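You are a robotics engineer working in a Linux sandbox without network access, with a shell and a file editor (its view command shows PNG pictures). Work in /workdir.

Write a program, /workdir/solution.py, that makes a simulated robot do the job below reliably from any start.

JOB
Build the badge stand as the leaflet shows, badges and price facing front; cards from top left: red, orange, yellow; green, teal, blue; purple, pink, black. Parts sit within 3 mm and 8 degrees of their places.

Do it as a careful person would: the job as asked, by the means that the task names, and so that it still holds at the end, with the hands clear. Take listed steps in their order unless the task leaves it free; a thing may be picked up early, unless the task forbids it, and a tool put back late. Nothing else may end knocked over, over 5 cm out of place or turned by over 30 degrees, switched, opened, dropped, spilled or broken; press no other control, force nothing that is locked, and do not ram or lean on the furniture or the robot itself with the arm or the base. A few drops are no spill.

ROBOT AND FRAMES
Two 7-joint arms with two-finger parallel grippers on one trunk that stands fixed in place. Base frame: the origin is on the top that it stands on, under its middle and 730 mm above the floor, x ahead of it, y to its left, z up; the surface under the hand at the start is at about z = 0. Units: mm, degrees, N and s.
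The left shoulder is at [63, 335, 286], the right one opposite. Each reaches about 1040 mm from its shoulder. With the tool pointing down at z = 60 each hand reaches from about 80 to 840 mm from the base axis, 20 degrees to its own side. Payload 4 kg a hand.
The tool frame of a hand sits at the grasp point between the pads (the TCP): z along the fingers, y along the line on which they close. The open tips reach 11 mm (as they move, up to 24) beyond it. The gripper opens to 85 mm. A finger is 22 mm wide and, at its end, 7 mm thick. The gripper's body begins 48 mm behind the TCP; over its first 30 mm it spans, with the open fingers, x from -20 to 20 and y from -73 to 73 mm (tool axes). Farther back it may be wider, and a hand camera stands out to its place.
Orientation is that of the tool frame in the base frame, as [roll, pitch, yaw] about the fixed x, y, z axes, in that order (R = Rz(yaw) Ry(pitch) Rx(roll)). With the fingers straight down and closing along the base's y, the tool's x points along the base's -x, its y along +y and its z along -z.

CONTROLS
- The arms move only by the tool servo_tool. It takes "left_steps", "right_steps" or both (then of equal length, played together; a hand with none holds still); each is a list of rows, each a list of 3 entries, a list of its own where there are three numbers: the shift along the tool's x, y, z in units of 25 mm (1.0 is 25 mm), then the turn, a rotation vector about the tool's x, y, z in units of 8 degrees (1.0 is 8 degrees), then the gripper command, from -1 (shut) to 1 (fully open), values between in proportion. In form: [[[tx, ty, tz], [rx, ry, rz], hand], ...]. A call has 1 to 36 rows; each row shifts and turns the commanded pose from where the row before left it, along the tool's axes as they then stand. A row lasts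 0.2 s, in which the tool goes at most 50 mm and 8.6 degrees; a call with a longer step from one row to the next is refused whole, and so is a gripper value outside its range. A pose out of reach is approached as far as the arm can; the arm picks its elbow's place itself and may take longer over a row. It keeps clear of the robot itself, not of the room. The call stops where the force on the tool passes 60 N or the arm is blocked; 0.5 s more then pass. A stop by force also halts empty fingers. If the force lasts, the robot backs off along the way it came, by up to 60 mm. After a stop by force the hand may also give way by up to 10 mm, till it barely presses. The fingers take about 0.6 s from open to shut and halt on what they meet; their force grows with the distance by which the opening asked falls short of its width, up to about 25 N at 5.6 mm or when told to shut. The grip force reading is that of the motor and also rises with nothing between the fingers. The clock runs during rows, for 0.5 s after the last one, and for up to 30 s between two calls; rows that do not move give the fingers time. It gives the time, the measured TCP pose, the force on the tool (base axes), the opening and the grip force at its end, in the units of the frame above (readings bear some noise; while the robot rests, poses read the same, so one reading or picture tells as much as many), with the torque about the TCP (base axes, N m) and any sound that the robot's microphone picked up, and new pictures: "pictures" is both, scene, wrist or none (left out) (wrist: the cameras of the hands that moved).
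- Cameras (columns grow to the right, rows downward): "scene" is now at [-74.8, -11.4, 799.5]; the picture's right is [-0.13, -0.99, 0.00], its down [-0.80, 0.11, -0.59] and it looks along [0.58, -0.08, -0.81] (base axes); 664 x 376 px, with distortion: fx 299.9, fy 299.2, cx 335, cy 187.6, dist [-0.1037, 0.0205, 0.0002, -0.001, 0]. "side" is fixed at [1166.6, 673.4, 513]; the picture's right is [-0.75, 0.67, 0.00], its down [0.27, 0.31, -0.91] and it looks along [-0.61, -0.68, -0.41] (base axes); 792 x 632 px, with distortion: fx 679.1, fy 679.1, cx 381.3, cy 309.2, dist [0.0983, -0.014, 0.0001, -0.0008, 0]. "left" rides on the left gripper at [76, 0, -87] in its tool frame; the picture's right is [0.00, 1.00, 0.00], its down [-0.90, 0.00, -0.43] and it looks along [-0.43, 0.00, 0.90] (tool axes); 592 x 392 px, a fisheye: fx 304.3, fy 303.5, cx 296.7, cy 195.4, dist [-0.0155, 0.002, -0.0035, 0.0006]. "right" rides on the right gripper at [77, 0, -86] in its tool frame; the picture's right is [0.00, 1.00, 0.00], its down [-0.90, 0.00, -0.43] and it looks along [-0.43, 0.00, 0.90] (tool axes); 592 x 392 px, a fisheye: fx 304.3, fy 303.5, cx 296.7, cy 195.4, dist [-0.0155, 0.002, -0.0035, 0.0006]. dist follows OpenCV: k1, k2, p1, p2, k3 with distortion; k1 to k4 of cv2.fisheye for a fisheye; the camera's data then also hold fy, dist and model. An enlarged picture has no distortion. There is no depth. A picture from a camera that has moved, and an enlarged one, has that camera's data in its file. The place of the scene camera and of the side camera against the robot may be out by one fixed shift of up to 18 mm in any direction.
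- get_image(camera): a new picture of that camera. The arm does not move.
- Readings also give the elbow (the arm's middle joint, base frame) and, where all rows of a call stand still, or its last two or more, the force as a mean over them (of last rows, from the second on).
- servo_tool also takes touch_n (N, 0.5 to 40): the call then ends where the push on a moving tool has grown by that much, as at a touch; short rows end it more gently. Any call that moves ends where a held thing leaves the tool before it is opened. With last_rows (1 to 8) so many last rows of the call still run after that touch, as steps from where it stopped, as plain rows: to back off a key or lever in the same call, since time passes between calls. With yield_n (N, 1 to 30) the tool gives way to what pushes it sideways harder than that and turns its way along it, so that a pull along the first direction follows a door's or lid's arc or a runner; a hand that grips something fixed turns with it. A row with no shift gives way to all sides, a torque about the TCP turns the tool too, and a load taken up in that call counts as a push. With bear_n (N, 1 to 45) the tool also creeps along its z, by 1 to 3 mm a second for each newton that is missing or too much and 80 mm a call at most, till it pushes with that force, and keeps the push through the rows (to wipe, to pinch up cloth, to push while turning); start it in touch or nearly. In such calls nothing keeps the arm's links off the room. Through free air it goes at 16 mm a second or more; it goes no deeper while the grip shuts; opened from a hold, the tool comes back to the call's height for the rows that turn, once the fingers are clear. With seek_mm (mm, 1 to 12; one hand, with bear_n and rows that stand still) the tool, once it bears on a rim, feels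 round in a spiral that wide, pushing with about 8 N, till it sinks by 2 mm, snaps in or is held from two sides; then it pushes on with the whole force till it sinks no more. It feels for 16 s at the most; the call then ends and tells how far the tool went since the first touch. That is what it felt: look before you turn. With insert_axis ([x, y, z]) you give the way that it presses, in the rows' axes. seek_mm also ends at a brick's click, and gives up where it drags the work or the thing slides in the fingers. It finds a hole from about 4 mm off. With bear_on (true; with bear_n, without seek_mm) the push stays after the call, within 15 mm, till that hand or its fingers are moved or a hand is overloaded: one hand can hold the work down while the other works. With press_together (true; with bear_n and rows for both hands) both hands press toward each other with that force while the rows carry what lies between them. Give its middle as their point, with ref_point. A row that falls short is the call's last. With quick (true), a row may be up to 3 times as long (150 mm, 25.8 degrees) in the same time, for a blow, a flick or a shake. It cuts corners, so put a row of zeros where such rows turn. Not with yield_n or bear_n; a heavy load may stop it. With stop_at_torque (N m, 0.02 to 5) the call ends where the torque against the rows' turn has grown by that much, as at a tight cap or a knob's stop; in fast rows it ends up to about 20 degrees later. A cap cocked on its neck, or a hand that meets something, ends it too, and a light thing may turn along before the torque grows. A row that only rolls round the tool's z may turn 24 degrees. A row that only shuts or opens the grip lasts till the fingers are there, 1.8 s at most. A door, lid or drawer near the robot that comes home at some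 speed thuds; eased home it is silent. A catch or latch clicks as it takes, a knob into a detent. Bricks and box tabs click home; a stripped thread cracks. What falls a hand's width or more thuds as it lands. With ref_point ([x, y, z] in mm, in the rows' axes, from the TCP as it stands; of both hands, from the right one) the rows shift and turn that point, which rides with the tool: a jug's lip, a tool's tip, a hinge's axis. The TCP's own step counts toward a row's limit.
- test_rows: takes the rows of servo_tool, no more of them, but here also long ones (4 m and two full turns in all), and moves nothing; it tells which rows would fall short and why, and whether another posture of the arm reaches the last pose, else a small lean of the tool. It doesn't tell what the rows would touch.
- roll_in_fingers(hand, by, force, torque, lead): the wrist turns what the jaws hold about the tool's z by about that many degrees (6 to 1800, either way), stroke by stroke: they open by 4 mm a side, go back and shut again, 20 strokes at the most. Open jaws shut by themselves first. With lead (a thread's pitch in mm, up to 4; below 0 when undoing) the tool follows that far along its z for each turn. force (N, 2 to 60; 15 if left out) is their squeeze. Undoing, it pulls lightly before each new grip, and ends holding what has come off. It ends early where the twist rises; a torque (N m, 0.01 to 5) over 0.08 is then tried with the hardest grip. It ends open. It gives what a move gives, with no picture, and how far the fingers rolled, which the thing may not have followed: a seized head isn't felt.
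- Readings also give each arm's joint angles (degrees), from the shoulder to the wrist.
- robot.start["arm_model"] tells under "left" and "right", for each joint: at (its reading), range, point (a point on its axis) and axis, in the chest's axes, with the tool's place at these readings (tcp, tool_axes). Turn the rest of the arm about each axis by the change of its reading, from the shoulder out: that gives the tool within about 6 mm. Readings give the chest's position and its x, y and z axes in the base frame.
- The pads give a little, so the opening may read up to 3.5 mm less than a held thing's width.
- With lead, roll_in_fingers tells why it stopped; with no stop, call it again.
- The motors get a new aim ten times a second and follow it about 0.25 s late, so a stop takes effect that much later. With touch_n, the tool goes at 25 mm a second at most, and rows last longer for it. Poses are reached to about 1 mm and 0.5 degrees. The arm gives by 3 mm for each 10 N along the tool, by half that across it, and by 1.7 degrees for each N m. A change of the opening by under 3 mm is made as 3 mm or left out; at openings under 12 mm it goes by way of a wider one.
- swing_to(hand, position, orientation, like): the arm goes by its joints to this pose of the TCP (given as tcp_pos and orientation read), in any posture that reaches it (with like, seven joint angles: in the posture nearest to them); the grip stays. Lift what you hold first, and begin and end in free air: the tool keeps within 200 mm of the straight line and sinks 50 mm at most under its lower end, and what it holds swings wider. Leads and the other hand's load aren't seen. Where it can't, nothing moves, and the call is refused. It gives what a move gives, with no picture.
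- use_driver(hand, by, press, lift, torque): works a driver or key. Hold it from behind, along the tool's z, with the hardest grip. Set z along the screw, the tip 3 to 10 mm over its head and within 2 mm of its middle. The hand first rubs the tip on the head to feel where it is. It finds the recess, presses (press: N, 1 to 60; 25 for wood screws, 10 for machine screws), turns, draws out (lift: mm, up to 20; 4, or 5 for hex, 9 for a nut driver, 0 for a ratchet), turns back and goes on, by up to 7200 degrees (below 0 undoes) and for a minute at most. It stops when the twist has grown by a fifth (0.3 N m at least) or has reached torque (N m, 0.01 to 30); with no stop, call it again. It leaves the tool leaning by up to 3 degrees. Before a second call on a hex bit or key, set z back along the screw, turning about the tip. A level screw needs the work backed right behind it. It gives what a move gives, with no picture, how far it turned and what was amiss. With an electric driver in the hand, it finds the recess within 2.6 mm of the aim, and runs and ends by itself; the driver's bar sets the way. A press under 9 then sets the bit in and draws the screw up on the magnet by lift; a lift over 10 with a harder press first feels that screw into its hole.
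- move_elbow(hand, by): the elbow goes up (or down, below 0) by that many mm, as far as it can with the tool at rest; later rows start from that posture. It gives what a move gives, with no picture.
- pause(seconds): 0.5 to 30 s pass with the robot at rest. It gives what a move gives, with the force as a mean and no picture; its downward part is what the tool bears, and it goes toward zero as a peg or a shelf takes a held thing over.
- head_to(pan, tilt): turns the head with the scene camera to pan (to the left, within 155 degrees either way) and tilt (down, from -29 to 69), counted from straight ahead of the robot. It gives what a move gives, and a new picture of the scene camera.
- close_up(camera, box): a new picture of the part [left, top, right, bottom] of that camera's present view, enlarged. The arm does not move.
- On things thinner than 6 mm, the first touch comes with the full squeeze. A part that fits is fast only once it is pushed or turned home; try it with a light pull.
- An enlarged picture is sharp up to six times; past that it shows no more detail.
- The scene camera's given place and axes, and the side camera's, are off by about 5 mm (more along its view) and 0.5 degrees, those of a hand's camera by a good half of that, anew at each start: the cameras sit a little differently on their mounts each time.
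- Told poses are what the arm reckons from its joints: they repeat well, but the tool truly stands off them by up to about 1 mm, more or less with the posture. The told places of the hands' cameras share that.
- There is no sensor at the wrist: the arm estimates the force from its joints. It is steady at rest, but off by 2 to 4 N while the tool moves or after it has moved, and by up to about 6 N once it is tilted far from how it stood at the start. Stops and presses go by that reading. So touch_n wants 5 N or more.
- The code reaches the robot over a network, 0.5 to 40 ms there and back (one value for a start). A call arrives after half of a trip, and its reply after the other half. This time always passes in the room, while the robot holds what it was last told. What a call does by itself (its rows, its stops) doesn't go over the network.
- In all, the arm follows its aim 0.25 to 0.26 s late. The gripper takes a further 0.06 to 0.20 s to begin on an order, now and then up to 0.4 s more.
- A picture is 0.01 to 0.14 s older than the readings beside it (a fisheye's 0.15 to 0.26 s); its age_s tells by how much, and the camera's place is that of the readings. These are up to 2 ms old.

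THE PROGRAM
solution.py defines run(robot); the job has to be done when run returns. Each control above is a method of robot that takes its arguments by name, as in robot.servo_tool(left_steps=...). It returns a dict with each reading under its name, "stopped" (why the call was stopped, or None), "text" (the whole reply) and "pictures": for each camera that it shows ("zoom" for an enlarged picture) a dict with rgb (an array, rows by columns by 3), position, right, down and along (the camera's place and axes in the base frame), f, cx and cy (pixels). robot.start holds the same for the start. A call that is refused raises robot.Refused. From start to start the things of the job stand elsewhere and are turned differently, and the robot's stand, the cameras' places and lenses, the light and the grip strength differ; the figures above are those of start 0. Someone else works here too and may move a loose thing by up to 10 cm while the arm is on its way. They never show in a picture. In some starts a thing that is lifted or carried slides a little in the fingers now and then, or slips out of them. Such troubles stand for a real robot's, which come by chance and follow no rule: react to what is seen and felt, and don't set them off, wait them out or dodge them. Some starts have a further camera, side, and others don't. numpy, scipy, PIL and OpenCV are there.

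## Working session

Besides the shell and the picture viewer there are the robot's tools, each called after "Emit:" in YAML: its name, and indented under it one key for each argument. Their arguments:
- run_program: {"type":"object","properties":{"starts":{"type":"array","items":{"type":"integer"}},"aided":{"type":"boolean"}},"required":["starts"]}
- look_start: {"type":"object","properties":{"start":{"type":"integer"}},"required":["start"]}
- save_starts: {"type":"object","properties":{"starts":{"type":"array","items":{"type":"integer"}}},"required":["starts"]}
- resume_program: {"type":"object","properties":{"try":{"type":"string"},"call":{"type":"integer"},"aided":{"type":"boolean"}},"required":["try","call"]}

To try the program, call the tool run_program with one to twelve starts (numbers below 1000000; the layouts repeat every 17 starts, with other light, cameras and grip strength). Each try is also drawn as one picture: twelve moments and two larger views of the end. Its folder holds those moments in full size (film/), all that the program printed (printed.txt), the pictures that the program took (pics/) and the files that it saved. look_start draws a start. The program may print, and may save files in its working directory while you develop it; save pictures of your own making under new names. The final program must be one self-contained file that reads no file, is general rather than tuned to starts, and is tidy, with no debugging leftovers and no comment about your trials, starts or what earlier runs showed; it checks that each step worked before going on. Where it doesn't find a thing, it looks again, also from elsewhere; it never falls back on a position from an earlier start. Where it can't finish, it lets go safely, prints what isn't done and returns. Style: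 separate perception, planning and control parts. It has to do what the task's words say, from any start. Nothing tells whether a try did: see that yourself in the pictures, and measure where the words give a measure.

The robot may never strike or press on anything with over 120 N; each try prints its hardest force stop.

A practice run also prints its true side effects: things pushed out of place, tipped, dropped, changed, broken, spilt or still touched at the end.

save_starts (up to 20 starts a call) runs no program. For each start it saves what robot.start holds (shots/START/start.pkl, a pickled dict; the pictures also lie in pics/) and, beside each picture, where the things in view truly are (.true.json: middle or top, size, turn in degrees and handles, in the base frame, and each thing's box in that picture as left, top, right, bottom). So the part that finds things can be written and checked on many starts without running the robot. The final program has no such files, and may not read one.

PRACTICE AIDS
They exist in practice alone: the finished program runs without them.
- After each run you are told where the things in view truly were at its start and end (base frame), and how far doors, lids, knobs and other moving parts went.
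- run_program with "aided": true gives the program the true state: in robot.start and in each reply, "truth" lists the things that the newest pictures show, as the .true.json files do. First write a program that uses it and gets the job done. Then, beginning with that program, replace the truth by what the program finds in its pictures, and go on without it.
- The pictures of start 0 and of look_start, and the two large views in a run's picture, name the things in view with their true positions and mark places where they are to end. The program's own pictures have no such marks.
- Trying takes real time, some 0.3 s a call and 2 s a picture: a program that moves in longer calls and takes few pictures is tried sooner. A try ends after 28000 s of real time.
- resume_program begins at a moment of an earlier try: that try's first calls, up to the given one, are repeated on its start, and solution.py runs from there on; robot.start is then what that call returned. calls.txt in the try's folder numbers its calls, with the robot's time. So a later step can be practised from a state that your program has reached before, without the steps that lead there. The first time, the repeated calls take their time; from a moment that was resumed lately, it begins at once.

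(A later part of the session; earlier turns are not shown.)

```bash
cd /workdir; cat src/c2b_cloud.py src/c3_find.py
```

```text
def resembles(seen, colour):
    """Which of the colours seen could be that one, in other light or in shade."""
    ratio = np.log(seen / colour)
    level = ratio.mean(-1)
    return (level < 0.7) & (np.abs(ratio - ratio[..., 1:2]).max(-1) < 0.2 + 0.08 * np.abs(level))


def distinct(poses, shape):
    """The poses without those that put the shape's outline where an earlier one did."""
    given = []
    for T in poses:
        here = apply(T, shape.tracing[0])
        if all(np.linalg.norm(here[:, None] - there, axis=-1).min(1).mean() > 3 for there in given):
            given.append(here)
            yield T


class EdgeCloud:
    """The cells of a region where several pictures agree on an edge, to search it for a shape that lies anyhow.

    If the thing's colour is known, edges that do not border on that colour count for little.
    """

    CELL = 2.5

    def __init__(self, pictures, low, high, known, colour):
        self.low = low
        axes = [np.arange(a, b, self.CELL, dtype=np.float32) for a, b in zip(low, high)]
        grid = np.stack(np.meshgrid(*axes, indexing="ij"), -1)
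        fields = [self.new_edges(picture, known, colour) for picture in pictures]
        busy = sum(np.abs(self.look_up(picture, field, grid)) for picture, field in zip(pictures, fields)) > 1.9
        self.points = grid[busy].astype(float)
        self.runs, self.strengths = self.agreement(pictures, fields)
        self.cells = np.zeros((*busy.shape, 3), np.float32)
        self.cells[busy] = self.runs * self.strengths[:, None] ** (1 / 8)
        self.cells = np.pad(self.cells, ((0, 1), (0, 1), (0, 1), (0, 0)))

    @staticmethod
    def new_edges(picture, known, colour):
        """The edges that no known thing accounts for: their strength, with twice their normal's angle as the phase."""
        plain = [kind.shape for kind in (BASE, CHEEK, RAIL, DRILLED)]
        field = Survey.edge_field(picture, [body for body in known if body.shape not in plain])
        uu, uv, vv, new = np.moveaxis(field, -1, 0).copy()
        for body in known:
            cv2.polylines(new, np.stack(Probes(picture, body, known).ends, 1).round().astype(np.int32), False, 0, 4)
        if colour is not None:
            new *= 0.4 + 0.6 * ndimage.maximum_filter(ndimage.minimum_filter(resembles(picture.rgb + 3, colour), 2), 9)
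        steepness = (uu + vv) / (1.001 - uu - vv) + 1e-6
        crest = (steepness / ndimage.maximum_filter(steepness, 5)) ** 0.25
        return np.pad(new * crest * (uu - vv + 2j * uv), ((0, 1), (0, 1)))

    @staticmethod
    def look_up(picture, field, points):
        u, v = np.moveaxis(np.clip(picture.project(points).round(), -1, picture.size).astype(int), -1, 0)
        return field[v, u]

    def agreement(self, pictures, fields):
        """For each point the direction of the edge that most pictures see there, and how surely they do."""
        normals, weights = [], []
        for picture, field in zip(pictures, fields):
            edge, uv = self.look_up(picture, field, self.points), picture.project(self.points)
            across = np.stack([np.cos(np.angle(edge) / 2), np.sin(np.angle(edge) / 2)], 1)
            normals.append(unit(np.stack([((picture.project(self.points + axis) - uv) * across).sum(1)
                                          for axis in (X, Y, Z)], 1)))
            weights.append(np.abs(edge))
        runs, votes = np.zeros_like(self.points), np.zeros(len(self.points))
        for a, b in itertools.combinations(normals, 2):
            run = unit(np.cross(a, b))
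            vote = sum(w * np.exp(-((n * run).sum(1) / 0.15) ** 2) for n, w in zip(normals, weights))
            runs[vote > votes], votes = run[vote > votes], np.maximum(vote, votes)
        return runs, np.clip((votes - 1.5) / 3, 0, 1)

    def lines(self, count):
        """The plainest straight edges, as pairs of end points; each is grown from the strongest cell that is left."""
        points, runs, weights = (a[self.strengths > 0.2] for a in (self.points, self.runs, self.strengths))
        lines = []
        while len(lines) < 5 * count and weights.any():
            near = np.arange(len(points)) == weights.argmax()
            middle, run = points[near][0], runs[near][0]
            for reach in (12, 30, 70, 300):
                along = (points - middle) @ run
                aside = np.linalg.norm(points - middle - np.outer(along, run), axis=1)
                inside = (aside < 3.6) & (np.abs(runs @ run) > 0.95) & (np.abs(along) < reach) & (weights > 0)
                stops = np.sort([-1e3, 0, 1e3, *along[inside]])
                breaks = np.flatnonzero(np.diff(stops) > 12)
                start, end = stops[breaks[stops[breaks] < 0][-1] + 1], stops[breaks[stops[breaks] >= 0][0]]
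                if end - start < min(reach, 16):
                    break
                near |= inside & (along >= start) & (along <= end)
                middle = np.average(points[near], 0, weights[near])
                run = np.linalg.svd((points[near] - middle) * weights[near, None], full_matrices=False)[2][0]
            along = (points - middle) @ run
            along = np.clip(along, along[near].min(), along[near].max())
            lines.append((weights[near].sum(), middle + along.min() * run, middle + along.max() * run))
            aside = np.linalg.norm(points - middle - np.outer(along, run), axis=1)
            weights[near | (aside < 7) & (np.abs(runs @ run) > 0.9)] = 0
        return [line[1:] for line in sorted(lines, key=lambda line: -line[0])[:count]]

    def scores(self, poses, points, runs):
        """How well edges through these points, both the level and the upright ones, show at each pose."""
        R = poses[:, :3, :3].transpose(0, 2, 1).astype(np.float32)
        cells = np.rint((points.astype(np.float32) @ R + (poses[:, None, :3, 3] - self.low)) / self.CELL).astype(int)
        i, j, k = np.moveaxis(np.clip(cells, -1, np.array(self.cells.shape[:3]) - 1), -1, 0)
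        shown = (self.cells[i, j, k] * (runs.astype(np.float32) @ R)).sum(-1) ** 8
        ways = [np.abs(runs @ axis) > 0.7 for axis in (X, Z)]
        return np.prod([shown[:, way].mean(1) + 0.1 for way in ways if way.any()], 0)

    def candidates(self, shape):
        """Poses, likeliest first: each of the shape's long edges is laid on each line, slid along it and rolled."""
        points, runs = shape.tracing
        found = []
        for line, edge, way in itertools.product(self.lines(60), shape.outline, (1, -1)):
            seen, length = (np.linalg.norm(b - a) for a, b in (line, edge))
            if 0.3 * length < seen < length + 25:
                back, play = inv(spanning(*edge[::way])), abs(length - seen) / 2 + 3
                count = int(1.6 * np.linalg.norm(apply(back, points)[:, 1:], axis=1).max())
                rolls = np.tile(np.eye(4), (count, 1, 1))
                rolls[:, :3, :3] = Rotation.from_rotvec(np.outer(np.arange(count) * math.tau / count, X)).as_matrix()
                slides = np.array([shift(x) for x in np.arange(-play, play + 1, 3)])
                poses = (spanning(*line) @ slides[:, None] @ rolls @ back).reshape(-1, 4, 4)
                scores = self.scores(poses, points, runs)
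                found.append((scores.max(), poses[scores.argmax()]))
        return distinct([T for _, T in sorted(found, key=lambda candidate: -candidate[0])], shape)


REGION = ((200, -480), (930, 480))
STANCE_DOUBT = (1.0, 1.0, 1.0, 0.12, 0.12, 0.12)
LOOSE_IN_HOLDER = (2, 2, 0.5, 1.5, 0.3, 2)
LOOSE_ON_TABLE = (3, 2, 4, 1, 1, 1)
SLIGHTLY_OFF = (2.5, 2, 2.5, 3, 1.5, 1.5)
SITTING_HIGH = (0.5, 0.5, 2.2, 0, 1, 0)
BORNE_OUT = 0.5
PLAIN = 0.6
PRINT_CONTRAST = 0.055
CARD_TINTS = {
    "red": (0.81, 0.31, 0.3), "orange": (1.05, 0.63, 0.34), "yellow": (1.08, 0.94, 0.38),
    "green": (0.43, 0.66, 0.44), "teal": (0.3, 0.61, 0.65), "blue": (0.32, 0.45, 0.74),
    "purple": (0.52, 0.39, 0.66), "pink": (1.02, 0.69, 0.82), "black": (0.26, 0.26, 0.27),
}


Trial = collections.namedtuple("Trial", "merit grade shown poses")


def patch(xs, ys, zs):
    return np.array(list(itertools.product(xs, ys, zs)), float)


def in_view(body, points, face, picture, others):
    """Where these points of one of the body's faces lie in the picture, and which of them it shows."""
    points, eye = apply(body.pose, points), picture.pose[:3, 3]
    uv = picture.project(points)
    keep = picture.holds(uv) & (unit(eye - points) @ body.pose[:3, :3] @ face > 0.3)
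    for other in [o for o in others if o is not body] + picture.screens:
        keep &= ~hidden(points, eye, other, 1.5)
    return uv, keep


def colours_at(body, points, face, picture, others):
    uv, keep = in_view(body, points, face, picture, others)
    return picture.sample(uv[keep]) + 3 if keep.any() else np.zeros((0, 3))


def print_on(kind, sheet, side, picture, others):
    """From 1 to -1, how plainly the band of print shows on the front (side -1) or back of a sheet; 0 if out of view."""
    width, front, _ = np.abs(sheet.shape.corners[:8]).max(0)
    xs, zs = np.arange(7 - width, width - 7, 0.7), np.arange(*kind.printed, 0.7)
    uv, keep = in_view(sheet, patch(xs, [side * front], zs), side * Y, picture, others)
    keep = ndimage.binary_erosion(keep.reshape(len(xs), -1), iterations=3, border_value=1)
    if keep.mean() < 0.35:
        return 0.0
    face = np.log(picture.sample(uv) + 20).reshape(*keep.shape, 3)
    detail = np.abs(cv2.GaussianBlur(face, (0, 0), 0.8) - cv2.GaussianBlur(face, (0, 0), 2.4)).max(-1)
    return float(np.tanh(2 * math.log(np.percentile(detail[keep], 92) / PRINT_CONTRAST + 1e-6)))


def has_colour(sheet, colour, pictures, others):
    """Whether the sheet's rim shows that colour, allowing for light and shade."""
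    width, front, top = np.abs(sheet.shape.corners[:8]).max(0)
    seen = np.vstack([colours_at(sheet, patch(np.linspace(5 - width, width - 5, 12), [side * front], (3.5, top - 3.5)),
                                 side * Y, picture, others) for side in (-1, 1) for picture in pictures])
    return not len(seen) or resembles(np.median(seen, 0), colour)


def is_drilled(rail, pictures, others):
    """Whether the rail's top is dark where the dowel holes would be."""
    ratios = []
    for picture, end in itertools.product(pictures, (-1, 1)):
        hole = colours_at(rail, patch(end * POST_HOLE + vec(-2, 2), (-2, 2), [22]), Z, picture, others)
        wood = colours_at(rail, patch(end * vec(97, 101), (-5, 5), [22]), Z, picture, others)
        if len(hole) and len(wood):
            ratios.append(np.median(hole) / np.median(wood))
    return bool(ratios) and np.median(ratios) < 0.68


def find_base(pictures, mounts):
    """Finds the base and, since it lies level on the mat, how the hand cameras sit on their mounts."""
    rest = shift(z=MAT_TOP + BASE_SIZE[2])
    for at in Survey(pictures, *REGION).candidates(BASE.landmarks, rest, range(0, 360, 2), 3):
        base = Part(BASE, at)
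        for mount in mounts:
            mount.pose = np.eye(4)
        free = {base: (5, 5, 0.3, 0.05, 0.05, 1.5), **{mount: (4, 4, 7, 0.4, 0.4, 0.4) for mount in mounts}}
        if Fit(pictures, [base], free, starts=48).support(base) > 0.65:
            return base
    return None


def calibrate(base, pictures, mounts):
    free = {base: (2, 2, 0.2, 0.03, 0.03, 0.5), **{mount: (3, 3, 3, 0.3, 0.3, 0.3) for mount in mounts}}
    free.update({picture.stance: (0.4, 0.4, 0.4, 0.04, 0.04, 0.04) for picture in pictures})
    Fit(pictures, [base], free, starts=6)
    base.anchor = base.pose


def locate(kind, count, pictures, known, rest, yaws, spread, area=lambda survey: True):
    """Up to `count` things of that kind that the pictures bear out, clear of what is known."""
    trials = []
    survey = Survey(pictures, *REGION, known)
    for at in survey.candidates(kind.landmarks, rest, yaws, 2 * count + 8, area(survey)):
        group = [Part(kind, at)]
        group += group[0].holders
        if clearance(group, known) > (2 if kind.holder else -3):
            fit = Fit(pictures, group, dict.fromkeys(group, spread), known, starts=8)
            shown = [fit.shown(body) for body in group]
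            trials.append((np.dot(shown, [fit.support(body) for body in group]) / (sum(shown) + 20), group))
    found, taken = [], []
    for support, group in sorted(trials, key=lambda trial: -trial[0]):
        if support > 0.38 and len(found) < count and clearance(group, taken) > 1:
            found.append(group[0])
            taken += group
    return found


def unjammed(part, at, others):
    """The pose, slid along the part's length or height to where it sinks least into other things."""
    slides = [at @ shift(*by * axis) for by in sorted(range(-15, 16, 3), key=abs) for axis in (X, Z)]
    return max(slides, key=lambda T: clearance([part.moved(T)], others, -1.5))


def try_pose(pictures, part, carriers, guess, spread, scene, starts):
    """Fits the part from one guess: its merit, how plainly all is there, and the poses of the part and its carriers."""
    stances = {picture.stance: picture.stance.pose for picture in pictures}
    trials = [part.moved(guess), *(carrier.moved(carrier.anchor) for carrier in carriers)]
    free = dict(zip(trials, [spread, *(carrier.kind.play for carrier in carriers)]))
    others = scene.bodies(part, *carriers)
    fit = Fit(pictures, trials, {**free, **dict.fromkeys(stances, STANCE_DOUBT)}, others, starts)
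    grade = min([fit.grade(trials[0]), *(fit.support(trial) + 0.25 for trial in trials[1:])])
    merit = sum(map(fit.merit, trials))
    if part.kind.printed and not carriers:
        merit -= 8 * sum(side * print_on(part.kind, trials[0], side, picture, others)
                         for side in (-1, 1) for picture in pictures)
    for stance, given in stances.items():
        stance.pose = given
    return Trial(merit, grade, fit.shown(trials[0]), [trial.pose for trial in trials])


def weakness(trial):
    """Ranks fits at different places; many edges that only half agree do not make a strong one."""
    return 0.15 * trial.shown - trial.merit


def plausible(pictures, part, guesses, scene):
    """The fits from these guesses that the pictures bear out and that are clear of other things, best first."""
    trials, others = [], scene.bodies(part)
    for guess in guesses:
        trial = try_pose(pictures, part, (), guess, SLIGHTLY_OFF, scene, 12)
        there = part.moved(trial.poses[0])
        if trial.grade > BORNE_OUT and trial.shown > 25 and clearance([there], scene.bodies(part, *part.holders)) > -12 \
                and (part.colour is None or has_colour(there, part.colour, pictures, others)):
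            trials.append(trial)
    return sorted(trials, key=weakness)


def measure(pictures, part, carriers, guesses, scene):
    """Measures the part against what carries it; tells whether the pictures show it.

    Each guess is a pose and how unsure it is; the first stands unless another is plainly better.
    """
    best = None
    for tried, (guess, spread) in enumerate(guesses):
        if tried == 3 and best.grade > 0.7 and best is first:
            break
        trial = try_pose(pictures, part, carriers, guess, spread, scene, 32)
        if best is None:
            best = first = trial
        elif trial.merit > max(best.merit, first.merit + 3 + 0.025 * trial.shown):
            best = trial
    for body, at in zip([part, *carriers], best.poses if best.grade > BORNE_OUT else []):
        body.pose = at
    return best.grade > BORNE_OUT


class Scene:
    """The base, the parts and whatever else stands on the table."""

    def __init__(self, base, pictures):
        self.base = base
        self.parts = []
        self.mistaken = []
        self.mat = Survey(pictures, *REGION, [base]).mat(base)
        self.ground = [self.mat, Body("table", block((-200, -1000, -40), (1200, 1000, 0)), np.eye(4))]
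        self.fixtures = locate(LEAFLET, 1, pictures, [base], shift(z=3) @ turn(X, -29), range(56, 126, 2),
                               (5, 3, 2, 2, 0.2, 1), lambda survey: ~self.mat.covers(survey.grid))

    def bodies(self, *without):
        holders = [holder for part in self.parts for holder in part.holders]
        return [body for body in (self.base, *self.parts, *holders, *self.fixtures) if body not in without]

    def landing(self, points, part):
        """For each point, the spot just over whatever else lies below it."""
        bounds = [body.bounds() for body in self.bodies(part) + self.ground]
        return np.array([vec(x, y, 12 + max([0, *(high[2] for low, high in bounds
                                                  if low[0] < x < high[0] and low[1] < y < high[1] and low[2] < z)]))
                         for x, y, z in points])

    def of(self, *kinds):
        return [part for part in self.parts if part.kind in kinds]

    def lacking(self, *kinds):
        return sum(KIT[kind] for kind in kinds or KIT) - len(self.of(*kinds or KIT))

    def search(self, pictures):
        """Adds the parts that are still lacking, as far as the pictures show them."""
        for kinds, step, span in (((HEADER,), 1.5, 180), ((RAIL, DRILLED), 1.5, 180), ((CHEEK,), 3, 360),
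                                  ((POST,), 360, 360), ((CARD,), 6, 180), ((SLATE,), 6, 180)):
            kind, count = kinds[0], self.lacking(*kinds)
            if count <= 0:
                continue
            known = self.bodies() + [part for part in self.mistaken if part.kind is kind]
            for part in locate(kind, count, pictures, known, shift(z=MAT_TOP), np.arange(0, span, step),
                               LOOSE_IN_HOLDER if kind.holder else LOOSE_ON_TABLE,
                               lambda survey: kind.holder is None or self.mat.covers(survey.grid)):
                if kind is RAIL and is_drilled(part, pictures, self.bodies()):
                    part = Part(DRILLED, part.pose)
                if self.lacking(part.kind) > 0:
                    self.parts.append(part)

    def suspects(self, part, pictures, usual, centre):
        """Poses, likeliest first, where the pictures may show a mislaid part: its usual ones, or any near the centre."""
        usual = usual + [T @ cock for T in usual[-2:] for cock in part.kind.cocks[::3]]
        trials = plausible(pictures, part, usual, self)
        yield from (trial.poses[0] for trial in trials[:1] if trial.grade > 0.7)
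        known, low, high = self.bodies(part), centre * (1, 1, 0) - (210, 210, 20), centre * (1, 1, 0) + (210, 210, 190)
        anyhow = list(itertools.islice(EdgeCloud(pictures, low, high, known, part.colour).candidates(part.shape), 80))
        anyhow = distinct([*(unjammed(part, T, known) for T in anyhow[:3]), *anyhow], part.shape)
        guesses = [T for T in anyhow if abs(clearance([part.moved(T)], known + self.ground)) < 7][:13]
        survey = Survey(pictures, low[:2], high[:2], self.bodies(part, self.base))
        for ground in (self.mat, self.base):
            rest = shift(z=ground.bounds()[1][2] + part.shape.corners[:, 1].max()) @ turn(X, -90)
            guesses += survey.candidates(part.shape.probes(-1000 * Y), rest, np.arange(0, 180, 2), 3, ground.covers(survey.grid))
        sides = part.kind.flips[:2 if part.kind.printed else 1]
        trials += plausible(pictures, part, [T @ side for T in guesses for side in sides], self)
        yield from (trial.poses[0] for trial in sorted(trials, key=weakness))

    def confirm(self, part, pictures):
        """Finds exactly how a part lies, and which way up; tells whether the close-ups show it plainly."""
        guesses = [part.pose @ flip for flip in part.kind.flips]
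        guesses += [levelled(part.pose) @ cock for cock in part.kind.cocks if tilt_of(part.pose) < 15]
        trials = [trial for trial in plausible(pictures, part, guesses, self)[:1] if trial.grade > PLAIN]
        for trial in trials:
            part.pose = trial.poses[0]
            if isinstance(part.shape, Rod):
                ends = sorted(apply(part.pose, [0 * Z, POST_LENGTH * Z]), key=lambda end: end[2])
                part.pose = spanning(*ends) @ turn(Y, 90) @ shift(*-part.kind.middle)
        return bool(trials)

    def inspect(self, sheet, picture):
        """Takes a close look at a card or the slate: whether it is one, which way its print faces, and its tint."""
        if apply(inv(sheet.pose), picture.pose[:3, 3])[1] > 0:
            sheet.pose = sheet.pose @ turn(Z, 180)
        others = self.bodies(sheet)
        fit = Fit([picture], [sheet, *sheet.holders], dict.fromkeys([sheet, *sheet.holders], LOOSE_IN_HOLDER), others)
        if fit.shown(sheet) > 25 and fit.support(sheet) < 0.35:
            self.parts.remove(sheet)
            self.mistaken.append(sheet)
            return
        width, front, top = np.abs(sheet.shape.corners[:8]).max(0)
        rim = colours_at(sheet, patch(np.linspace(6 - width, width - 6, 12), [-front], top - vec(2.5, 3.5, 4.5)),
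                         -Y, picture, others)
        face = colours_at(sheet, patch(np.linspace(6 - width, width - 6, 45), [-front], top - np.arange(7, 22)),
                          -Y, picture, others)
        if len(rim) >= 30 and len(face) >= 550 and print_on(sheet.kind, sheet, -1, picture, others) > 0.3:
            sheet.colour = np.median(rim, 0)
            lighter = (face / sheet.colour).max(1)
            sheet.tint = sheet.colour / np.median(face[lighter >= np.percentile(lighter, 88)], 0)
            sheet.pose = levelled(sheet.pose) @ turn(X, sheet.kind.slump)

    def name_cards(self):
        """Gives each card the colour name that suits its tint, using each name once."""
        cards = self.of(CARD)
        seen, known = np.log([card.tint + 0.1 for card in cards]), np.log(np.array([*CARD_TINTS.values()]) + 0.1)
        seen += known.mean(0) - seen.mean(0)
        for card, name in zip(*linear_sum_assignment(((seen[:, None] - known) ** 2).sum(-1))):
            cards[card].name = f"{[*CARD_TINTS][name]} card"
```

```bash
cd /workdir; cat src/d_kin.py src/f_control.py; cat dev/build.sh dev/trace.py dev/drops.py dev/t_grip2.py
```

```text
# ============================================================================
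# Planning: postures, paths, grips and viewpoints.
# ============================================================================

LIFT = 22.0
OPEN_AIR = 310.0
HIGH_HOVER = 12.0
LOW_HOVER = 4.0
FIRM_DOUBT = (0.8, 0.4, 0.8, 0.3, 0.6, 0.3)
HOLD_DOUBT = (2.0, 0.5, 2.0, 0.4, 2.0, 0.4)
STANDING_DOUBT = (1.5, 1.5, 0.8, 1.5, 0.1, 1.0)
LYING_DOUBT = (2.0, 2.0, 0.8, 0.3, 0.3, 0.6)
SLID_DOUBT = (3.0, 0.6, 3.0, 0.5, 5.0, 0.5)
JAW_ROOM = (7.5, 5.5, 4.0)
SEATED_MM = 2.5
SEATED_DEGREES = 6.0


class Kinematics:
    """One arm's reach, and its joint angles when the elbow stands over the line from shoulder to wrist."""

    def __init__(self, start, hand):
        model = start["arm_model"][hand]
        chest = pose(np.array(start["chest axes"], float).T, start["chest position"])
        points = apply(chest, [*model["point"], model["tcp"]])
        self.shoulder, elbow, wrist, tip = points[1::2]
        self.upper = np.linalg.norm(elbow - self.shoulder)
        self.span = self.upper + np.linalg.norm(wrist - elbow)
        self.wrist_back = np.linalg.norm(tip - wrist)
        self.spin_sign = np.sign(np.dot(model["axis"][6], tip - wrist))
        self.signs = vec(np.sign(model["axis"][0][2]), 1, 1, 1, self.spin_sign, 1, self.spin_sign)

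    def wrist(self, T):
        return T[:3, 3] - self.wrist_back * T[:3, 2]

    def slack(self, T):
        """How much farther the arm could stretch."""
        return self.span - np.linalg.norm(self.wrist(T) - self.shoulder)

    def elbow(self, T):
        line = self.wrist(T) - self.shoulder
        length = min(np.linalg.norm(line), self.span)
        along = (length ** 2 + self.upper ** 2 - (self.span - self.upper) ** 2) / (2 * length)
        up = unit(np.cross(np.cross(line, Z), line))
        return self.shoulder + along * unit(line) + math.sqrt(max(self.upper ** 2 - along ** 2, 0)) * up

    def eased(self, T, slack=15.0):
        """T, with the wrist swung about the fingers toward the shoulder as far as it takes to reach it."""
        for _ in range(45):
            if self.slack(T) >= slack:
                break
            T = pose(turn(np.cross(-T[:3, 2], self.shoulder - T[:3, 3]), 1)[:3, :3] @ T[:3, :3], T[:3, 3])
        return T

    def posture(self, T):
        wrist, elbow = self.wrist(T), self.elbow(T)
        bearing = math.degrees(math.atan2(wrist[1] - self.shoulder[1], wrist[0] - self.shoulder[0]))
        links = apply(turn(Z, -bearing), [elbow - self.shoulder, wrist - elbow])
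        upper, fore = np.degrees(np.arctan2(links[:, 0], links[:, 2]))
        R = turn(Y, -fore) @ turn(Z, -bearing) @ T
        hand = np.degrees(np.arctan2([R[1, 2], math.hypot(*R[:2, 2]), -R[2, 1]], [R[0, 2], R[2, 2], R[2, 0]]))
        return self.signs * vec(bearing, upper, 0, (fore - upper) % 360, *hand)

    def ease(self, T):
        """A measure, in degrees, of how far the joints are from their ends, a straight wrist and an upright arm."""
        _, lift, _, bend, roll, flex, spin = self.posture(T)
        return min(2 * min(lift, flex - 14, 117 - flex), 145 - bend, 135 - abs(roll), (175 - abs(spin)) / 2)

    def reaches(self, T, slack=8.0, ease=17.0):
        """Whether T can be held with room to spare."""
        return self.slack(T) >= slack and self.ease(T) >= ease

    def line(self, A, B):
        """The way from A to B as a function of 0 to 1, turning the wrist the way its joint allows."""
        spin = self.spin_sign * (self.posture(B)[6] - self.posture(A)[6]) if gap(A, B)[1] > 30 else 0.0
        step = untwist(inv(A) @ B @ turn(Z, -spin))
        whirl = np.linalg.norm(step[3:] + spin * Z) + 0.2 * min(np.linalg.norm(step[3:]), abs(spin))
        return (lambda s: A @ twist(step * s) @ turn(Z, spin * s)), np.linalg.norm(step[:3]), whirl

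    def rows(self, start, waypoints, pace):
        """Poses one row apart through the waypoints, starting and ending each stretch gently."""
        poses = []
        for A, B in zip([start] + waypoints, waypoints):
            way, length, whirl = self.line(A, B)
            effort = max(length / pace, whirl / 7.5)
            speeds = np.ones(max(1, math.ceil(effort)))
            if length > 30 and pace > 20 or whirl > 12:
                speeds = np.concatenate([[0.4], np.ones(max(1, math.ceil(effort - 0.7))), [0.3]])
            poses += [way(s) for s in np.cumsum(speeds) / speeds.sum()]
        return poses


def look_pose(target, distance, heading, dip, above=8.0):
    """The tool pose whose camera sees the target from that far, `dip` below level and `above` its middle."""
    T = tool_down(heading, 90 - dip - 25.5 + above)
    sight = apply(turn(Z, heading) @ turn(Y, dip), X)
    return shift(*(np.asarray(target, float) - distance * sight - T[:3, :3] @ CAMERA_MOUNT[:3, 3])) @ T


# ============================================================================
# Control: one arm's motion, grip and camera.
# ============================================================================


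class Trouble(Exception):
    """A step did not work."""


class Mislaid(Trouble):
    """A part is not where it was taken to be."""

    def __init__(self, part, why):
        super().__init__(f"the {part.name} {why}")
        self.part = part


class Arm:
    """Drives one arm and remembers what it was last told and what it holds."""

    def __init__(self, robot, side, readings):
        self.robot, self.side, self.readings = robot, side, readings
        self.kin = Kinematics(robot.start, side)
        self.mount = Body("mount", None, np.eye(4))
        self.lens = Picture(robot.start["pictures"][side], self.mount)
        self.sign = 1 if side == "left" else -1
        self.aim = self.pose
        self.opening = 85.0
        self.load = None
        self.hold = self.grasp = None
        self.held_width = 0.0

    def read(self, name):
        return self.readings[f"{self.side}_{name}"]

    @property
    def pose(self):
        return pose(Rotation.from_euler("xyz", self.read("orientation"), degrees=True).as_matrix(), self.read("tcp_pos"))

    @property
    def width(self):
        return min(max(self.read("gripper_width"), 0.0), 85.0)

    def bodies(self, T=None, opening=None):
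        """The hand and forearm as they stand, or as they would stand at T."""
        elbow = vec(*self.read("elbow")) if T is None else self.kin.elbow(T)
        T = self.pose if T is None else T
        hand = Body("hand", hand_shape(round(self.width if opening is None else opening)), T)
        return [hand, link_body(self.kin.wrist(T), elbow, 50)]

    def laden(self, T):
        """The hand, the forearm and the load, as they would stand at T."""
        if self.load is None:
            return self.bodies(T, max(self.width, self.opening))
        return self.bodies(T) + [self.load.moved(T @ self.hold)]

    def call(self, action, way=(), **arguments):
        reply = action(**arguments)
        self.readings.update(reply)
        if reply["stopped"] or "out of reach" in reply["text"]:
            self.aim = self.pose
        self.check_load("left the tool" in (reply["stopped"] or ""), way)
        return reply["stopped"] or ("out of reach" if "out of reach" in reply["text"] else None)

    def check_load(self, gone=False, way=()):
        """Keeps the load's pose up to date.  If it has slipped out, it did so a little way back."""
        if self.load is not None:
            self.load.pose = self.pose @ self.hold
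            if gone or self.width < self.held_width / 2:
                part, self.load, self.aim = self.load, None, self.pose
                if way:
                    part.pose = way[max(0, np.argmin([sum(gap(T, self.aim)) for T in way]) - 2)] @ self.hold
                raise Mislaid(part, "slipped out of the fingers")

    def follow(self, poses, rest=0, **options):
        """Goes through the poses, one a row, then rests; returns why it stopped early, if it did."""
        grip = float(np.clip(self.opening / 42.5 - 1, -1, 1))
        poses = list(poses) + [poses[-1] if len(poses) else self.aim] * rest
        for first in range(0, len(poses), 36):
            batch = [self.aim] + poses[first:first + 36]
            steps = [untwist(inv(a) @ b) for a, b in zip(batch, batch[1:])]
            rows = [[(step[:3] / 25).tolist(), (step[3:] / 8).tolist(), grip] for step in steps]
            stopped = self.call(self.robot.servo_tool, batch, **{f"{self.side}_steps": rows}, pictures="none", **options)
            distance, angle = gap(batch[-1], self.pose)
            if stopped or distance > 25 or angle > 10:
                self.aim = self.pose
                return stopped or "fell short"
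            self.aim = batch[-1]
        return None

    def move(self, waypoints, rest=2, pace=45.0, **options):
        """Runs smoothly through the waypoints."""
        stopped = self.follow(self.kin.rows(self.aim, waypoints, pace), rest, **options)
        if not stopped and rest >= 2:
            self.aim = blend(self.aim, self.pose, 0.4)
        return stopped

    def journey(self, waypoints, rest):
        """A long move; it starts with the elbow up, since the arm lets it wander."""
        if abs(self.read("joint angles")[2]) > 35:
            self.call(self.robot.move_elbow, hand=self.side, by=300)
        return self.move(waypoints, rest)

    def creep(self, T):
        """Goes to a pose close by; the arm ignores the smallest steps, so it comes in from above."""
        return self.move([raised(T, 3), T], 3, pace=4, touch_n=9)

    def swing(self, T):
        """Rises into the open air and goes to T by the joints, into the elbow-up posture."""
        self.move([self.kin.eased(at_height(self.aim, max(self.aim[2, 3], OPEN_AIR + 30)))], 0)
        angles = Rotation.from_matrix(T[:3, :3]).as_euler("xyz", degrees=True)
        if self.pose[2, 3] > OPEN_AIR:
            with contextlib.suppress(self.robot.Refused):
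                self.call(self.robot.swing_to, hand=self.side, position=T[:3, 3].tolist(),
                          orientation=angles.tolist(), like=self.kin.posture(T).tolist())
        self.aim = self.pose

    def grip(self, opening):
        self.opening = opening
        self.follow([], rest=3)

    def clasp(self, width, delicate):
        """Closes on something of that width, and tells whether it is between the fingers."""
        if not delicate:
            self.grip(0)
            return max(width - 3.5, 0.6) < self.width < width + 2
        for short in (1.2, 1.7, 2.2):
            self.grip(width - short)
            if self.read("finger_force") > 1.4:
                return self.width < width + 2.5
            self.grip(width + 5)
        return False

    def take(self, part, hold):
        """`grasp` is how the part was gripped, `hold` how it was last seen to lie in the hand."""
        self.load, self.hold, self.grasp, self.held_width = part, hold, hold, self.width
        self.check_load()

    def correct(self, hold):
        """Takes in a measured hold; one that is far from the grasp shows that the part has slid."""
        distance, angle = gap(hold @ shift(*self.load.kind.middle), self.grasp @ shift(*self.load.kind.middle))
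        self.hold, self.grasp = hold, hold if distance > 3 or angle > 2 else self.grasp

    def view(self, T, screens=()):
        """What the camera would cover with the tool at T."""
        view = copy.copy(self.lens)
        view.stance, view.screens = Body("stance", None, T @ CAMERA_MOUNT), list(screens)
        return view

    def box_around(self, points, margin=8.0):
        """The part of the camera's picture that holds the points."""
        view = self.view(self.pose)
        uv = view.project(points)
        low, high = uv.min(0) - margin, uv.max(0) + margin
        low, high = np.clip(low, 0, view.size - 41), np.clip(high, 40, view.size - 1)
        return [*low.tolist(), *np.maximum(high, low + 40).tolist()]

    def picture(self, screens, points=None):
        """A wide picture, or a close-up of the points."""
        if points is None:
            data = self.robot.get_image(camera=self.side)["pictures"][self.side]
        else:
            data = self.robot.close_up(camera=self.side, box=self.box_around(points))["pictures"]["zoom"]
        return Picture(data, self.mount, screens)


#!/bin/bash
cd /workdir; cat $(ls src/*.py | sort -t/ -k2,2 | python3 -c "
import sys
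o='a_geom b_shape b2_parts c_fit c2_search c2b_cloud c3_find d_kin e_plan f_control g_job'.split()
have=set(l.strip() for l in sys.stdin)
print(' '.join(f'src/{n}.py' for n in o if f'src/{n}.py' in have))") "$@" > solution.py


import time as _time, pickle as _pickle, traceback as _tb
np.set_printoptions(suppress=True,precision=2,linewidth=250)
_log=open('trace.txt','w');_n=[0];_calls=[0];_b=[None]
def _say(*a):
    print(f'[{_calls[0]} t={_b[0].arms[0].readings["t"]:.0f}]' if _b[0] else '',*a,file=_log,flush=True)
def _overlay(pic,fit):
    im=np.clip((pic.rgb[...,::-1]/255.)**.8*255,0,255).astype(np.uint8).copy()
    for p in fit.sets:
        if p.picture is not pic: continue
        for a,c,mt in zip(*pic_ends(p),p.match):
            m=(a+c)/2;a=m+(a-m)*.4;c=m+(c-m)*.4
            cv2.line(im,tuple(int(v) for v in a*16),tuple(int(v) for v in c*16),(255,0,255) if mt>.3 else (255,255,0),1,cv2.LINE_AA,4)
    return np.pad(im,((0,592-im.shape[0]),(0,0),(0,0)))
def pic_ends(p): return p.ends
def _slim(d): return dict(d,rgb=None,jpg=cv2.imencode('.jpg',np.asarray(d['rgb']),[1,96])[1])
def _kn(b): return next((k.name for k in (*KIT,BASE) if k.shape is b.shape),b.name)
_F=Fit.__init__
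def _finit(self,pictures,bodies,free,others=(),starts=24):
    quiet=len({id(p.stance) for p in pictures})>4 or starts==12
    if not quiet:
        before={b:b.pose.copy() for b in free}
        st=dict(pics=[dict(data=_slim(p.data),stance=p.stance.pose.copy(),mount=p.mount.pose.copy(),screens=[(s.shape.boxes,s.pose) for s in p.screens]) for p in pictures],
                bodies=[(_kn(b),b.pose.copy(),free.get(b)) for b in bodies],stances=[free.get(p.stance) for p in pictures],
                others=[(getattr(b,'kind',b).name,b.pose.copy(),b.shape.boxes) for b in others if b not in bodies])
    _F(self,pictures,bodies,free,others,starts)
    if quiet: return
    _n[0]+=1
    _pickle.dump(st,open(f'f{_n[0]:03d}.pkl','wb'))
    cv2.imwrite(f'f{_n[0]:03d}.jpg',np.hstack([_overlay(p,self) for p in pictures]),[1,85])
    _say(f'  fit{_n[0]}',' | '.join(f'{b.name[:6]} s={self.support(b):.2f}/{self.shown(b)} x={self.support(b,X):.2f} z={self.support(b,Z):.2f}'+f' m={self.merit(b):.0f}'+(f' d={untwist(inv(before[b])@b.pose)}' if b in before and i==0 else '') for i,b in enumerate(bodies)),
         *[f'st={untwist(inv(before[p.stance])@p.stance.pose)[:3]}' for p in {id(p.stance):p for p in pictures}.values() if p.stance in before])
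Fit.__init__=_finit
_P=Picture.__init__
def _pinit(self,data,mount=None,screens=()):
    _P(self,data,mount,screens);self.data=data
    if _b[0]: _calls[0]+=1
Picture.__init__=_pinit
_C=Arm.call
def _call(self,action,*a,**k):
    _calls[0]+=1;r=_C(self,action,*a,**k)
    if 'by' in k or 'like' in k: _say('  ELBOW' if 'by' in k else '  SWING',self.side,np.array(self.read('joint angles')).round(0),self.kin.posture(self.pose).round(0))
    if r: _say('  call',self.side,'stop:',r and r[:60],'pos',self.pose[:3,3],'F',np.array(self.read('ft_force')),'w',self.read('gripper_width'))
    t=self.readings.get('text','')
    for l in t.splitlines():
        if any(w in l.lower() for w in('sound','heard','thud','click','short','microphone')): _say('  text:',l[:200])
    return r
Arm.call=_call
def _wrap(cls,name,post=None,pre=None):
    f=getattr(cls,name)
    def w(self,*a,**k):
        if pre: pre(self,*a,**k)
        try: r=f(self,*a,**k)
        except Trouble as e:
            _say('TROUBLE in',name,type(e).__name__,e);raise
        if post: post(self,r,*a,**k)
        return r
    setattr(cls,name,w)
_wrap(Builder,'__init__',lambda s,r,*a:_b.__setitem__(0,s))
_wrap(Builder,'survey',lambda s,r:_say('SURVEY',[untwist(a.mount.pose) for a in s.arms],s.scene.base.pose[:3,3],' '.join(f'{p.name}({p.pose[0,3]:.0f},{p.pose[1,3]:.0f},{p.pose[2,3]:.0f},{yaw_of(p.pose):.0f})' for p in s.scene.parts)))
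_wrap(Builder,'fill',pre=lambda s,seat:(_snapshot(s,f'seat{s.seats.index(seat):02d}'+'b'*seat.tries),_say('SEAT',seat.name)),post=lambda s,r,seat:_say('DONE',seat.name,untwist(inv(seat.rest())@seat.part.pose) if seat.part else None,_true_near(seat.part) if seat.part else ''))
_wrap(Builder,'pick',pre=lambda s,g,*a:_say(' pick',g.arm.side,g.part.pose[:3,3],'tool',g.tool[:3,3],'lean',round(180-tilt_of(g.at(g.part.gripped))),'w',g.width,'open',g.opening),
      post=lambda s,r,g,*a:_say('  held w',g.arm.read('gripper_width'),'f',g.arm.read('finger_force'),'J',np.array(g.arm.read('joint angles')).round(0)))
_M=measure
def measure(pictures,part,carriers,guesses,scene):
    r=_M(pictures,part,carriers,guesses,scene)
    seat=next((x for x in _b[0].seats if not x.part and x.suits(part)),None)
    _say('   err',r,len(pictures),untwist(inv(seat.goal(0))@part.pose) if seat else part.pose[:3,3]);return r
_wrap(Builder,'press_home',lambda s,r,a,seat,n:_say('  pressed',n,r,untwist(inv(seat.goal(0))@a.load.pose) if a.load else None,'F',np.array(a.read('ft_force'))))
_wrap(Builder,'reach',lambda s,r,a,*g,**k:r is None and _say('  NOREACH',a.side,len(g)))
_wrap(Builder,'review',pre=lambda s:_say(' REVIEW'),post=lambda s,r:_say(' REVIEWED',r));_wrap(Builder,'sits',lambda s,r,p,seat,pics:(not r or len(pics)>4) and _say('  SITS',r,seat.name,untwist(inv(seat.rest())@p.pose)))
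_wrap(Builder,'shove',pre=lambda s,p:_say(' SHOVE',p.name))
_wrap(Builder,'install');_wrap(Builder,'set_down',pre=lambda s,*a:_say(' SETDOWN'))
_wrap(Builder,'rescue',pre=lambda s,*a:_say(' RESCUE'));_wrap(Builder,'show',lambda s,r,g:_say('  shown',g.part.pose[:3,2],'hold',untwist(g.arm.hold@g.tool)))
_wrap(Builder,'hand_over',lambda s,r,g,t:_say('  HANDED',r,t.arm.side,t.tool[:3,3],t.tool[:3,2],'w',t.arm.width,'F',np.array(t.arm.read('ft_force'))))
_wrap(Arm,'clasp',lambda s,r,w,d:(d or not r) and _say('  clasp',r,w,s.width,s.read('finger_force')))
_L=plausible
def plausible(pictures,part,guesses,scene):
    _tr.clear();r=_L(pictures,part,guesses,scene);_say('   plausible',len(pictures),*[(round(t.merit),round(float(t.grade),2),apply(t.poses[0],part.kind.middle).round().tolist()) for t in r[:3]],*_tr[:12]);return r
_tr=[];_TP=try_pose
def try_pose(*a):
    r=_TP(*a);_tr.append(f'{r.merit:.0f}/{r.grade:.2f}');return r
_wrap(Scene,'confirm',lambda s,r,p,pics:_say('  wayup',r,p.middle,'y',p.pose[:3,1],'z',p.pose[:3,2]),lambda S,p,pics:_pickle.dump(dict(scene=_state(S),part=S.parts.index(p),pics=_pics(pics),truth=dict(_truth.get('all',{}))),open(f'way{_calls[0]}.pkl','wb')))
_wrap(Builder,'find_again',pre=lambda s,p,seat:(_snapshot(s,f'lost{_calls[0]}',(s.scene.parts.index(p),s.seats.index(seat))),_say(' LOOKING for',p.name,p.pose[:3,3],f'lost{_calls[0]}')),post=lambda s,r,p,seat:_say(' FOUND',p.name,p.middle,'x',p.pose[:3,0],'z',p.pose[:3,2],_true_near(p)))
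def _pics(pics): return [dict(data=p.data,stance=p.stance.pose.copy(),mount=p.mount.pose.copy(),screens=[(x.shape.boxes,x.pose) for x in p.screens]) for p in pics]
def _state(S): return dict(base=S.base.pose,mat=(S.mat.shape.boxes,S.mat.pose),fixtures=[f.pose for f in S.fixtures],
        parts=[(p.kind.name,p.name,p.pose,[h.pose for h in p.holders],p.tint,p.anchor) for p in S.parts],colours=[p.colour for p in S.parts])
def _scene(st):
    K={k.name:k for k in KIT};S=Scene.__new__(Scene);S.base=Part(BASE,st['base']);S.mistaken=[];S.parts=[]
    sh=Shape();sh.boxes=st['mat'][0];S.mat=Body('mat',sh,st['mat'][1]);S.ground=[S.mat,Body('table',block((-200,-1000,-40),(1200,1000,0)),np.eye(4))]
    S.fixtures=[Part(LEAFLET,T) for T in st['fixtures']]
    for k,n,T,hs,tint,por in st['parts']:
        p=Part(K[k],T);p.name,p.tint,p.anchor=n,tint,T if por is None else por;p.colour=None if tint is None else tint*vec(185,170,145)
        for h,H in zip(p.holders,hs): h.pose=H
        S.parts.append(p)
    for p,c in zip(S.parts,st.get('colours',())): p.colour=c
    return S
def _snapshot(s,name,lost=None):
    r=s.arms[0].robot
    _pickle.dump(dict(scene=_state(s.scene),call=_calls[0],lost=lost,seats=[s.scene.parts.index(x.part) if x.part else None for x in s.seats],
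        arms=[(a.aim,a.opening,a.mount.pose) for a in s.arms],readings={k:v for k,v in s.arms[0].readings.items() if k not in('pictures','truth')},
        start={k:(v if k!='pictures' else {c:v[c] for c in HANDS}) for k,v in r.start.items() if k!='truth'}),open(name+'.pkl','wb'))
def _restore(robot,st):
    class R:
        start=st['start'];Refused=getattr(robot,'Refused',None)
        def __getattr__(s,n): return getattr(robot,n)
    b=Builder(R());b.arms[0].readings.update(st['readings']);b.scene=_scene(st['scene']);b.steps=leaflet_steps(b.scene.base);_calls[0]=st['call']
    for x,i in zip(b.seats,st['seats']): x.part=None if i is None else b.scene.parts[i]
    for a,(aim,op,m) in zip(b.arms,st['arms']): a.aim,a.opening,a.mount.pose=aim,op,m
    return b
def _dump_recover(S,p,pics,usual,region):
    _pickle.dump(dict(scene=_state(S),part=S.parts.index(p),pics=_pics(pics),usual=usual,region=region,truth=dict(_truth.get('all',{}))),open(f'rec{_calls[0]}.pkl','wb'))
_wrap(Scene,'suspects',None,_dump_recover)
_truth={}
def _dump_search(s,pics):
    _pickle.dump(dict(base=s.base.pose,pics=[dict(data=p.data,stance=p.stance.pose.copy(),mount=p.mount.pose.copy(),screens=[(x.shape.boxes,x.pose) for x in p.screens]) for p in pics]),open('search.pkl','wb'))
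_wrap(Scene,'search',lambda s,r,pics:_say('SEARCH lacking',s.lacking(),len(pics)),_dump_search)
_wrap(Scene,'inspect',lambda s,r,p,pic:_say('   inspect',p.name,p.pose[:2,3],round(yaw_of(p.pose)),p.tint,'' if p in s.parts else 'MISTAKEN'))
class _Spy:
    def __init__(s,r): s.r=r;s.start=r.start;s.Refused=r.Refused
    def __getattr__(s,n):
        f=getattr(s.r,n)
        def g(**k):
            out=f(**k);_truth['now']=out.get('truth') or _truth.get('now')
            if n in('close_up','get_image'):
                for t in out.get('truth') or []: _truth.setdefault('all',{})[t['name']]=t
            return out
        return g
def _true_near(p):
    c=p.corners().mean(0);ts=_truth.get('now') or []
    if isinstance(ts,dict): ts=[t for v in ts.values() for t in (v['things'] if isinstance(v,dict) else v)]
    ts=[t for t in ts if 'centre' in t]
    if not ts: return ''
    t=min(ts,key=lambda t:np.linalg.norm(c-t['centre']));return f"TRUE {t['name']} {t['centre']} yaw {t['yaw']} tilt {t['tilt']} z {t.get('foot_top_z')}"
_run=run
def run(robot):
    t=_time.time()
    try: _run(_Spy(robot))
    except Exception: _say(_tb.format_exc());print(_tb.format_exc()[-600:])
    _say('END real',round(_time.time()-t),'cpu',round(_time.process_time()))


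# dev only: open the fingers on purpose somewhere on the way, to practise the recovery
_rng=np.random.default_rng(int(abs(np.sum(np.array(range(1,4))))) )
_dropped={}
_IN=Builder.install
def _install(self,grip,seat):
    global _rng
    if not _dropped: _rng=np.random.default_rng(int(self.arms[0].robot.start['pictures']['left']['rgb'].sum())%100000);_dropped[0]=1
    arm=grip.arm
    if seat.name not in _dropped and _rng.random()<DROP_P.get(seat.kind.name,0):
        _dropped[seat.name]=1
        moves=passage(arm,self.other(arm),seat.goal(HIGH_HOVER)@inv(arm.hold),self.obstacles())
        if moves:
            for m,path in moves[:-1]: m.journey(path,2)
            rows=arm.kin.rows(arm.aim,moves[-1][1],45.)
            k=int(_rng.integers(1,len(rows)));arm.follow(rows[:k],0)
            part,arm.load=arm.load,None;_say(' DROP',part.name,part.middle)
            arm.opening=min(85,grip.width+25);arm.follow(rows[k:k+2],4)
            raise Mislaid(part,'was dropped for practice')
    return _IN(self,grip,seat)
Builder.install=_install
DROP_P={'cheek':.35,'plain rail':.3,'drilled rail':.3,'card':.2,'dowel':.4,'header':.6,'price slate':.7}
_RL=Builder.release;_leant=[]
def _release(self,arm,opening):
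    part=arm.load
    if part.kind is CARD and not _leant and _rng.random()<LEAN_P and part.stands and part.pose[2,3]>45:
        _leant.append(1);_say(' LEANBACK',part.name)
        arm.move([raised(part.pose,0.5)@turn(X,-9)@inv(arm.hold)],2,pace=4,touch_n=8)
    return _RL(self,arm,opening)
Builder.release=_release
LEAN_P=.12
import sys,time;sys.path.insert(0,'/workdir/dev');from snap import *
import os,itertools
def case(run,lost,rec):
    B,st=builder(f'{run}/lost{lost}');S=B.scene;p=S.parts[st['lost'][0]];seat=B.seats[st['lost'][1]]
    cache=f'/tmp/pose_{run}_{rec}.npy'
    if not os.path.exists(cache):
        S2,p2,pics,s2=load_rec(f'/workdir/runs/{run}/rec{rec}.pkl');c=s2['region'];c=c[0] if isinstance(c,tuple) else c
        p2.pose=next(S2.suspects(p2,pics,s2['usual'],c));S2.confirm(p2,pics);np.save(cache,p2.pose)
    p.pose=np.load(cache)
    for x in B.arms: x.aim=parked(x);x.load=None;x.opening=85
    return B,S,p,seat
def old(run,i,k):
    B,_=builder('016_start42/seat03');S,p,pics,st=load_rec(recs(run)[i]);cache=f'/tmp/pose_{run}_{i}.npy'
    if not os.path.exists(cache):
        p.pose=next(S.suspects(p,pics,st['usual'],st['region'][0]));S.confirm(p,pics);np.save(cache,p.pose)
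    p.pose=np.load(cache);B.scene=S;B.steps=leaflet_steps(S.base)
    for s in B.seats[:k]: s.part=next((q for q in S.parts if s.suits(q) and gap(q.pose,s.goal())[0]<8),None)
    for x in B.arms: x.aim=parked(x);x.load=None;x.opening=85
    return B,S,p,B.seats[k]
CASES=[('017_start49',592,606),('017_start52',555,569),('017_start52',597,610),('017_start54',None,741),('017_start50',587,604),('017_start50',842,858),('017_start51',685,701),('017_start48',600,614),('017_start54',761,777),('017_start49',405,419),('013_start16',0,5),('016_start40',0,0)]
def get(a):
    c=CASES[a]
    if c[1] is None: c=(c[0],max(n for n in (int(f.split('lost')[-1][:-4]) for f in glob.glob(f'/workdir/runs/{c[0]}/lost*')) if n<c[2]),c[2])
    return c,(old if c[0]<'017' else case)(*c)
if __name__=='__main__':
  for a in sys.argv[1:]:
    c,(B,S,p,seat)=get(int(a));t=time.time()
    d=choose_grip(B.arms,p,seat,S);t1=time.time()
    gr=d or choose_rescue(B.arms,[p],seat,S);t2=time.time()
    print(a,c,p.name,p.middle.round(),'direct',d and d.tool[:3,3],f'{t1-t:.1f}s {t2-t1:.1f}s')
    if gr:
        o=B.other(gr.arm);h,at=next(hand_overs(gr,o,seat,S),(None,None))
        gr.arm.load,gr.arm.hold=p,inv(gr.tool);gr.arm.aim=gr.at(p.pose);gr.arm.readings[gr.arm.side+'_gripper_width']=gr.width
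        W=way_out(gr.arm,S.bodies(p))[-1]
        print('  rescue',gr.arm.side,gr.width,gr.opening,'tip',apply(gr.tool,Z*fingertip(gr.width)),'dir',gr.tool[:3,2],'lean',round(180-tilt_of(gr.at(p.pose))),'taker',h and h.tool[:3,3],'out',(W-gr.arm.aim)[:3,3],'route',bool(route(gr.arm,W,parked(gr.arm),S.bodies(p),o.laden(o.aim))),flush=True)
    else:
        t=time.time();r=next(shoves(B.arms,p,S),None);print('  drag',r and (r[0].side,r[1][:3,3],r[1][:3,2],r[2]),f'{time.time()-t:.0f}s',flush=True)
        if r:
            p.pose=shift(*r[2])@p.pose;gr=choose_rescue(B.arms,[p],seat,S);print('   then',gr and gr.width)
```

```bash
cd /workdir; dev/build.sh dev/trace.py; cat dev/snap.py | head -30; sed -i "s/'taker',h and h.tool\[:3,3\],/'taker',h and h.tool[:3,3],'meet',h and at[:3,3].round(),/" dev/t_grip2.py; time python3 dev/t_grip2.py 0 1 2 4 5 7 8 9
```

```text
import sys,time;sys.path.insert(0,'/workdir/dev');from rec import *
def builder(f):
    st=pickle.load(open('/workdir/runs/'+f+'.pkl','rb'))
    class R: start=st['start']
    B=Builder(R());B.arms[0].readings.update(st['readings']);B.scene=scene_of(st['scene']);B.steps=leaflet_steps(B.scene.base)
    for p,q in zip(B.scene.parts,st['scene']['parts']): p.anchor=q[5]
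    for x,i in zip(B.seats,st['seats']): x.part=None if i is None else B.scene.parts[i]
    for a,(aim,op,m) in zip(B.arms,st['arms']): a.aim,a.opening,a.mount.pose=aim,op,m
    return B,st
0 ('017_start49', 592, 606) dowel [694. 178.  16.] direct None 2.2s 8.5s
  rescue left 12 27.0 tip [ 5.5  0.  57. ] dir [1. 0. 0.] lean 0 taker [ 0.   0.  98.5] meet [ 536. -147.  186.] out [ 0.  0. 22.] route True
1 ('017_start52', 555, 569) dowel [616. 186.  22.] direct None 0.7s 8.5s
  rescue left 12 27.0 tip [ 1.  0. 52.] dir [1. 0. 0.] lean 7 taker [ 0.   0.  98.5] meet [ 536. -151.  185.] out [ 0.  0. 22.] route True
2 ('017_start52', 597, 610) dowel [603. 169.  16.] direct None 0.8s 21.7s
  rescue left 12 23.0 tip [ 1.  0. 12.] dir [1. 0. 0.] lean 0 taker [ 0.   0.  98.5] meet [ 533. -168.  264.] out [ 15.   0. 132.] route True
4 ('017_start50', 587, 604) dowel [633. 132.  47.] direct None 6.0s 9.6s
  rescue left 12 20.0 tip [ 2.6  0.  30.5] dir [ 0.87  0.   -0.5 ] lean 10 taker [ 0.   0.  98.5] meet [ 623. -183.  168.] out [15.  0. 37.] route True
5 ('017_start50', 842, 858) price slate [676.  90.  11.] direct None 0.3s 5.3s
  rescue left 70 85.0 tip [ 0. -2. 16.] dir [ 0. -1.  0.] lean 0 taker None meet None out [ 0.  0. 37.] route True
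7 ('017_start48', 600, 614) price slate [603. 186.  33.] direct None 1.0s 1.4s
  rescue left 3 18.0 tip [-3.11  0.    4.41] dir [-0.26  0.   -0.97] lean 2 taker None meet None out [ 0.  0. 22.] route True
8 ('017_start54', 761, 777) price slate [646.  21.  41.] direct [ 0.   0.  30.6] 0.0s 0.0s
  rescue left 70 85.0 tip [ 0.  0. 14.] dir [ 0.  0. -1.] lean 8 taker None meet None out [ 0.  0. 37.] route True
9 ('017_start49', 405, 419) blue card [601. 265.  21.] direct None 0.0s 6.0s
  rescue left 70 85.0 tip [16.74 -0.97 35.  ] dir [-0.26 -0.97  0.  ] lean 12 taker [-15.     0.    82.76] meet [ 615. -174.  185.] out [-15.   0.  22.] route True
real	1m22.005s
user	1m18.722s
sys	0m0.288s
```

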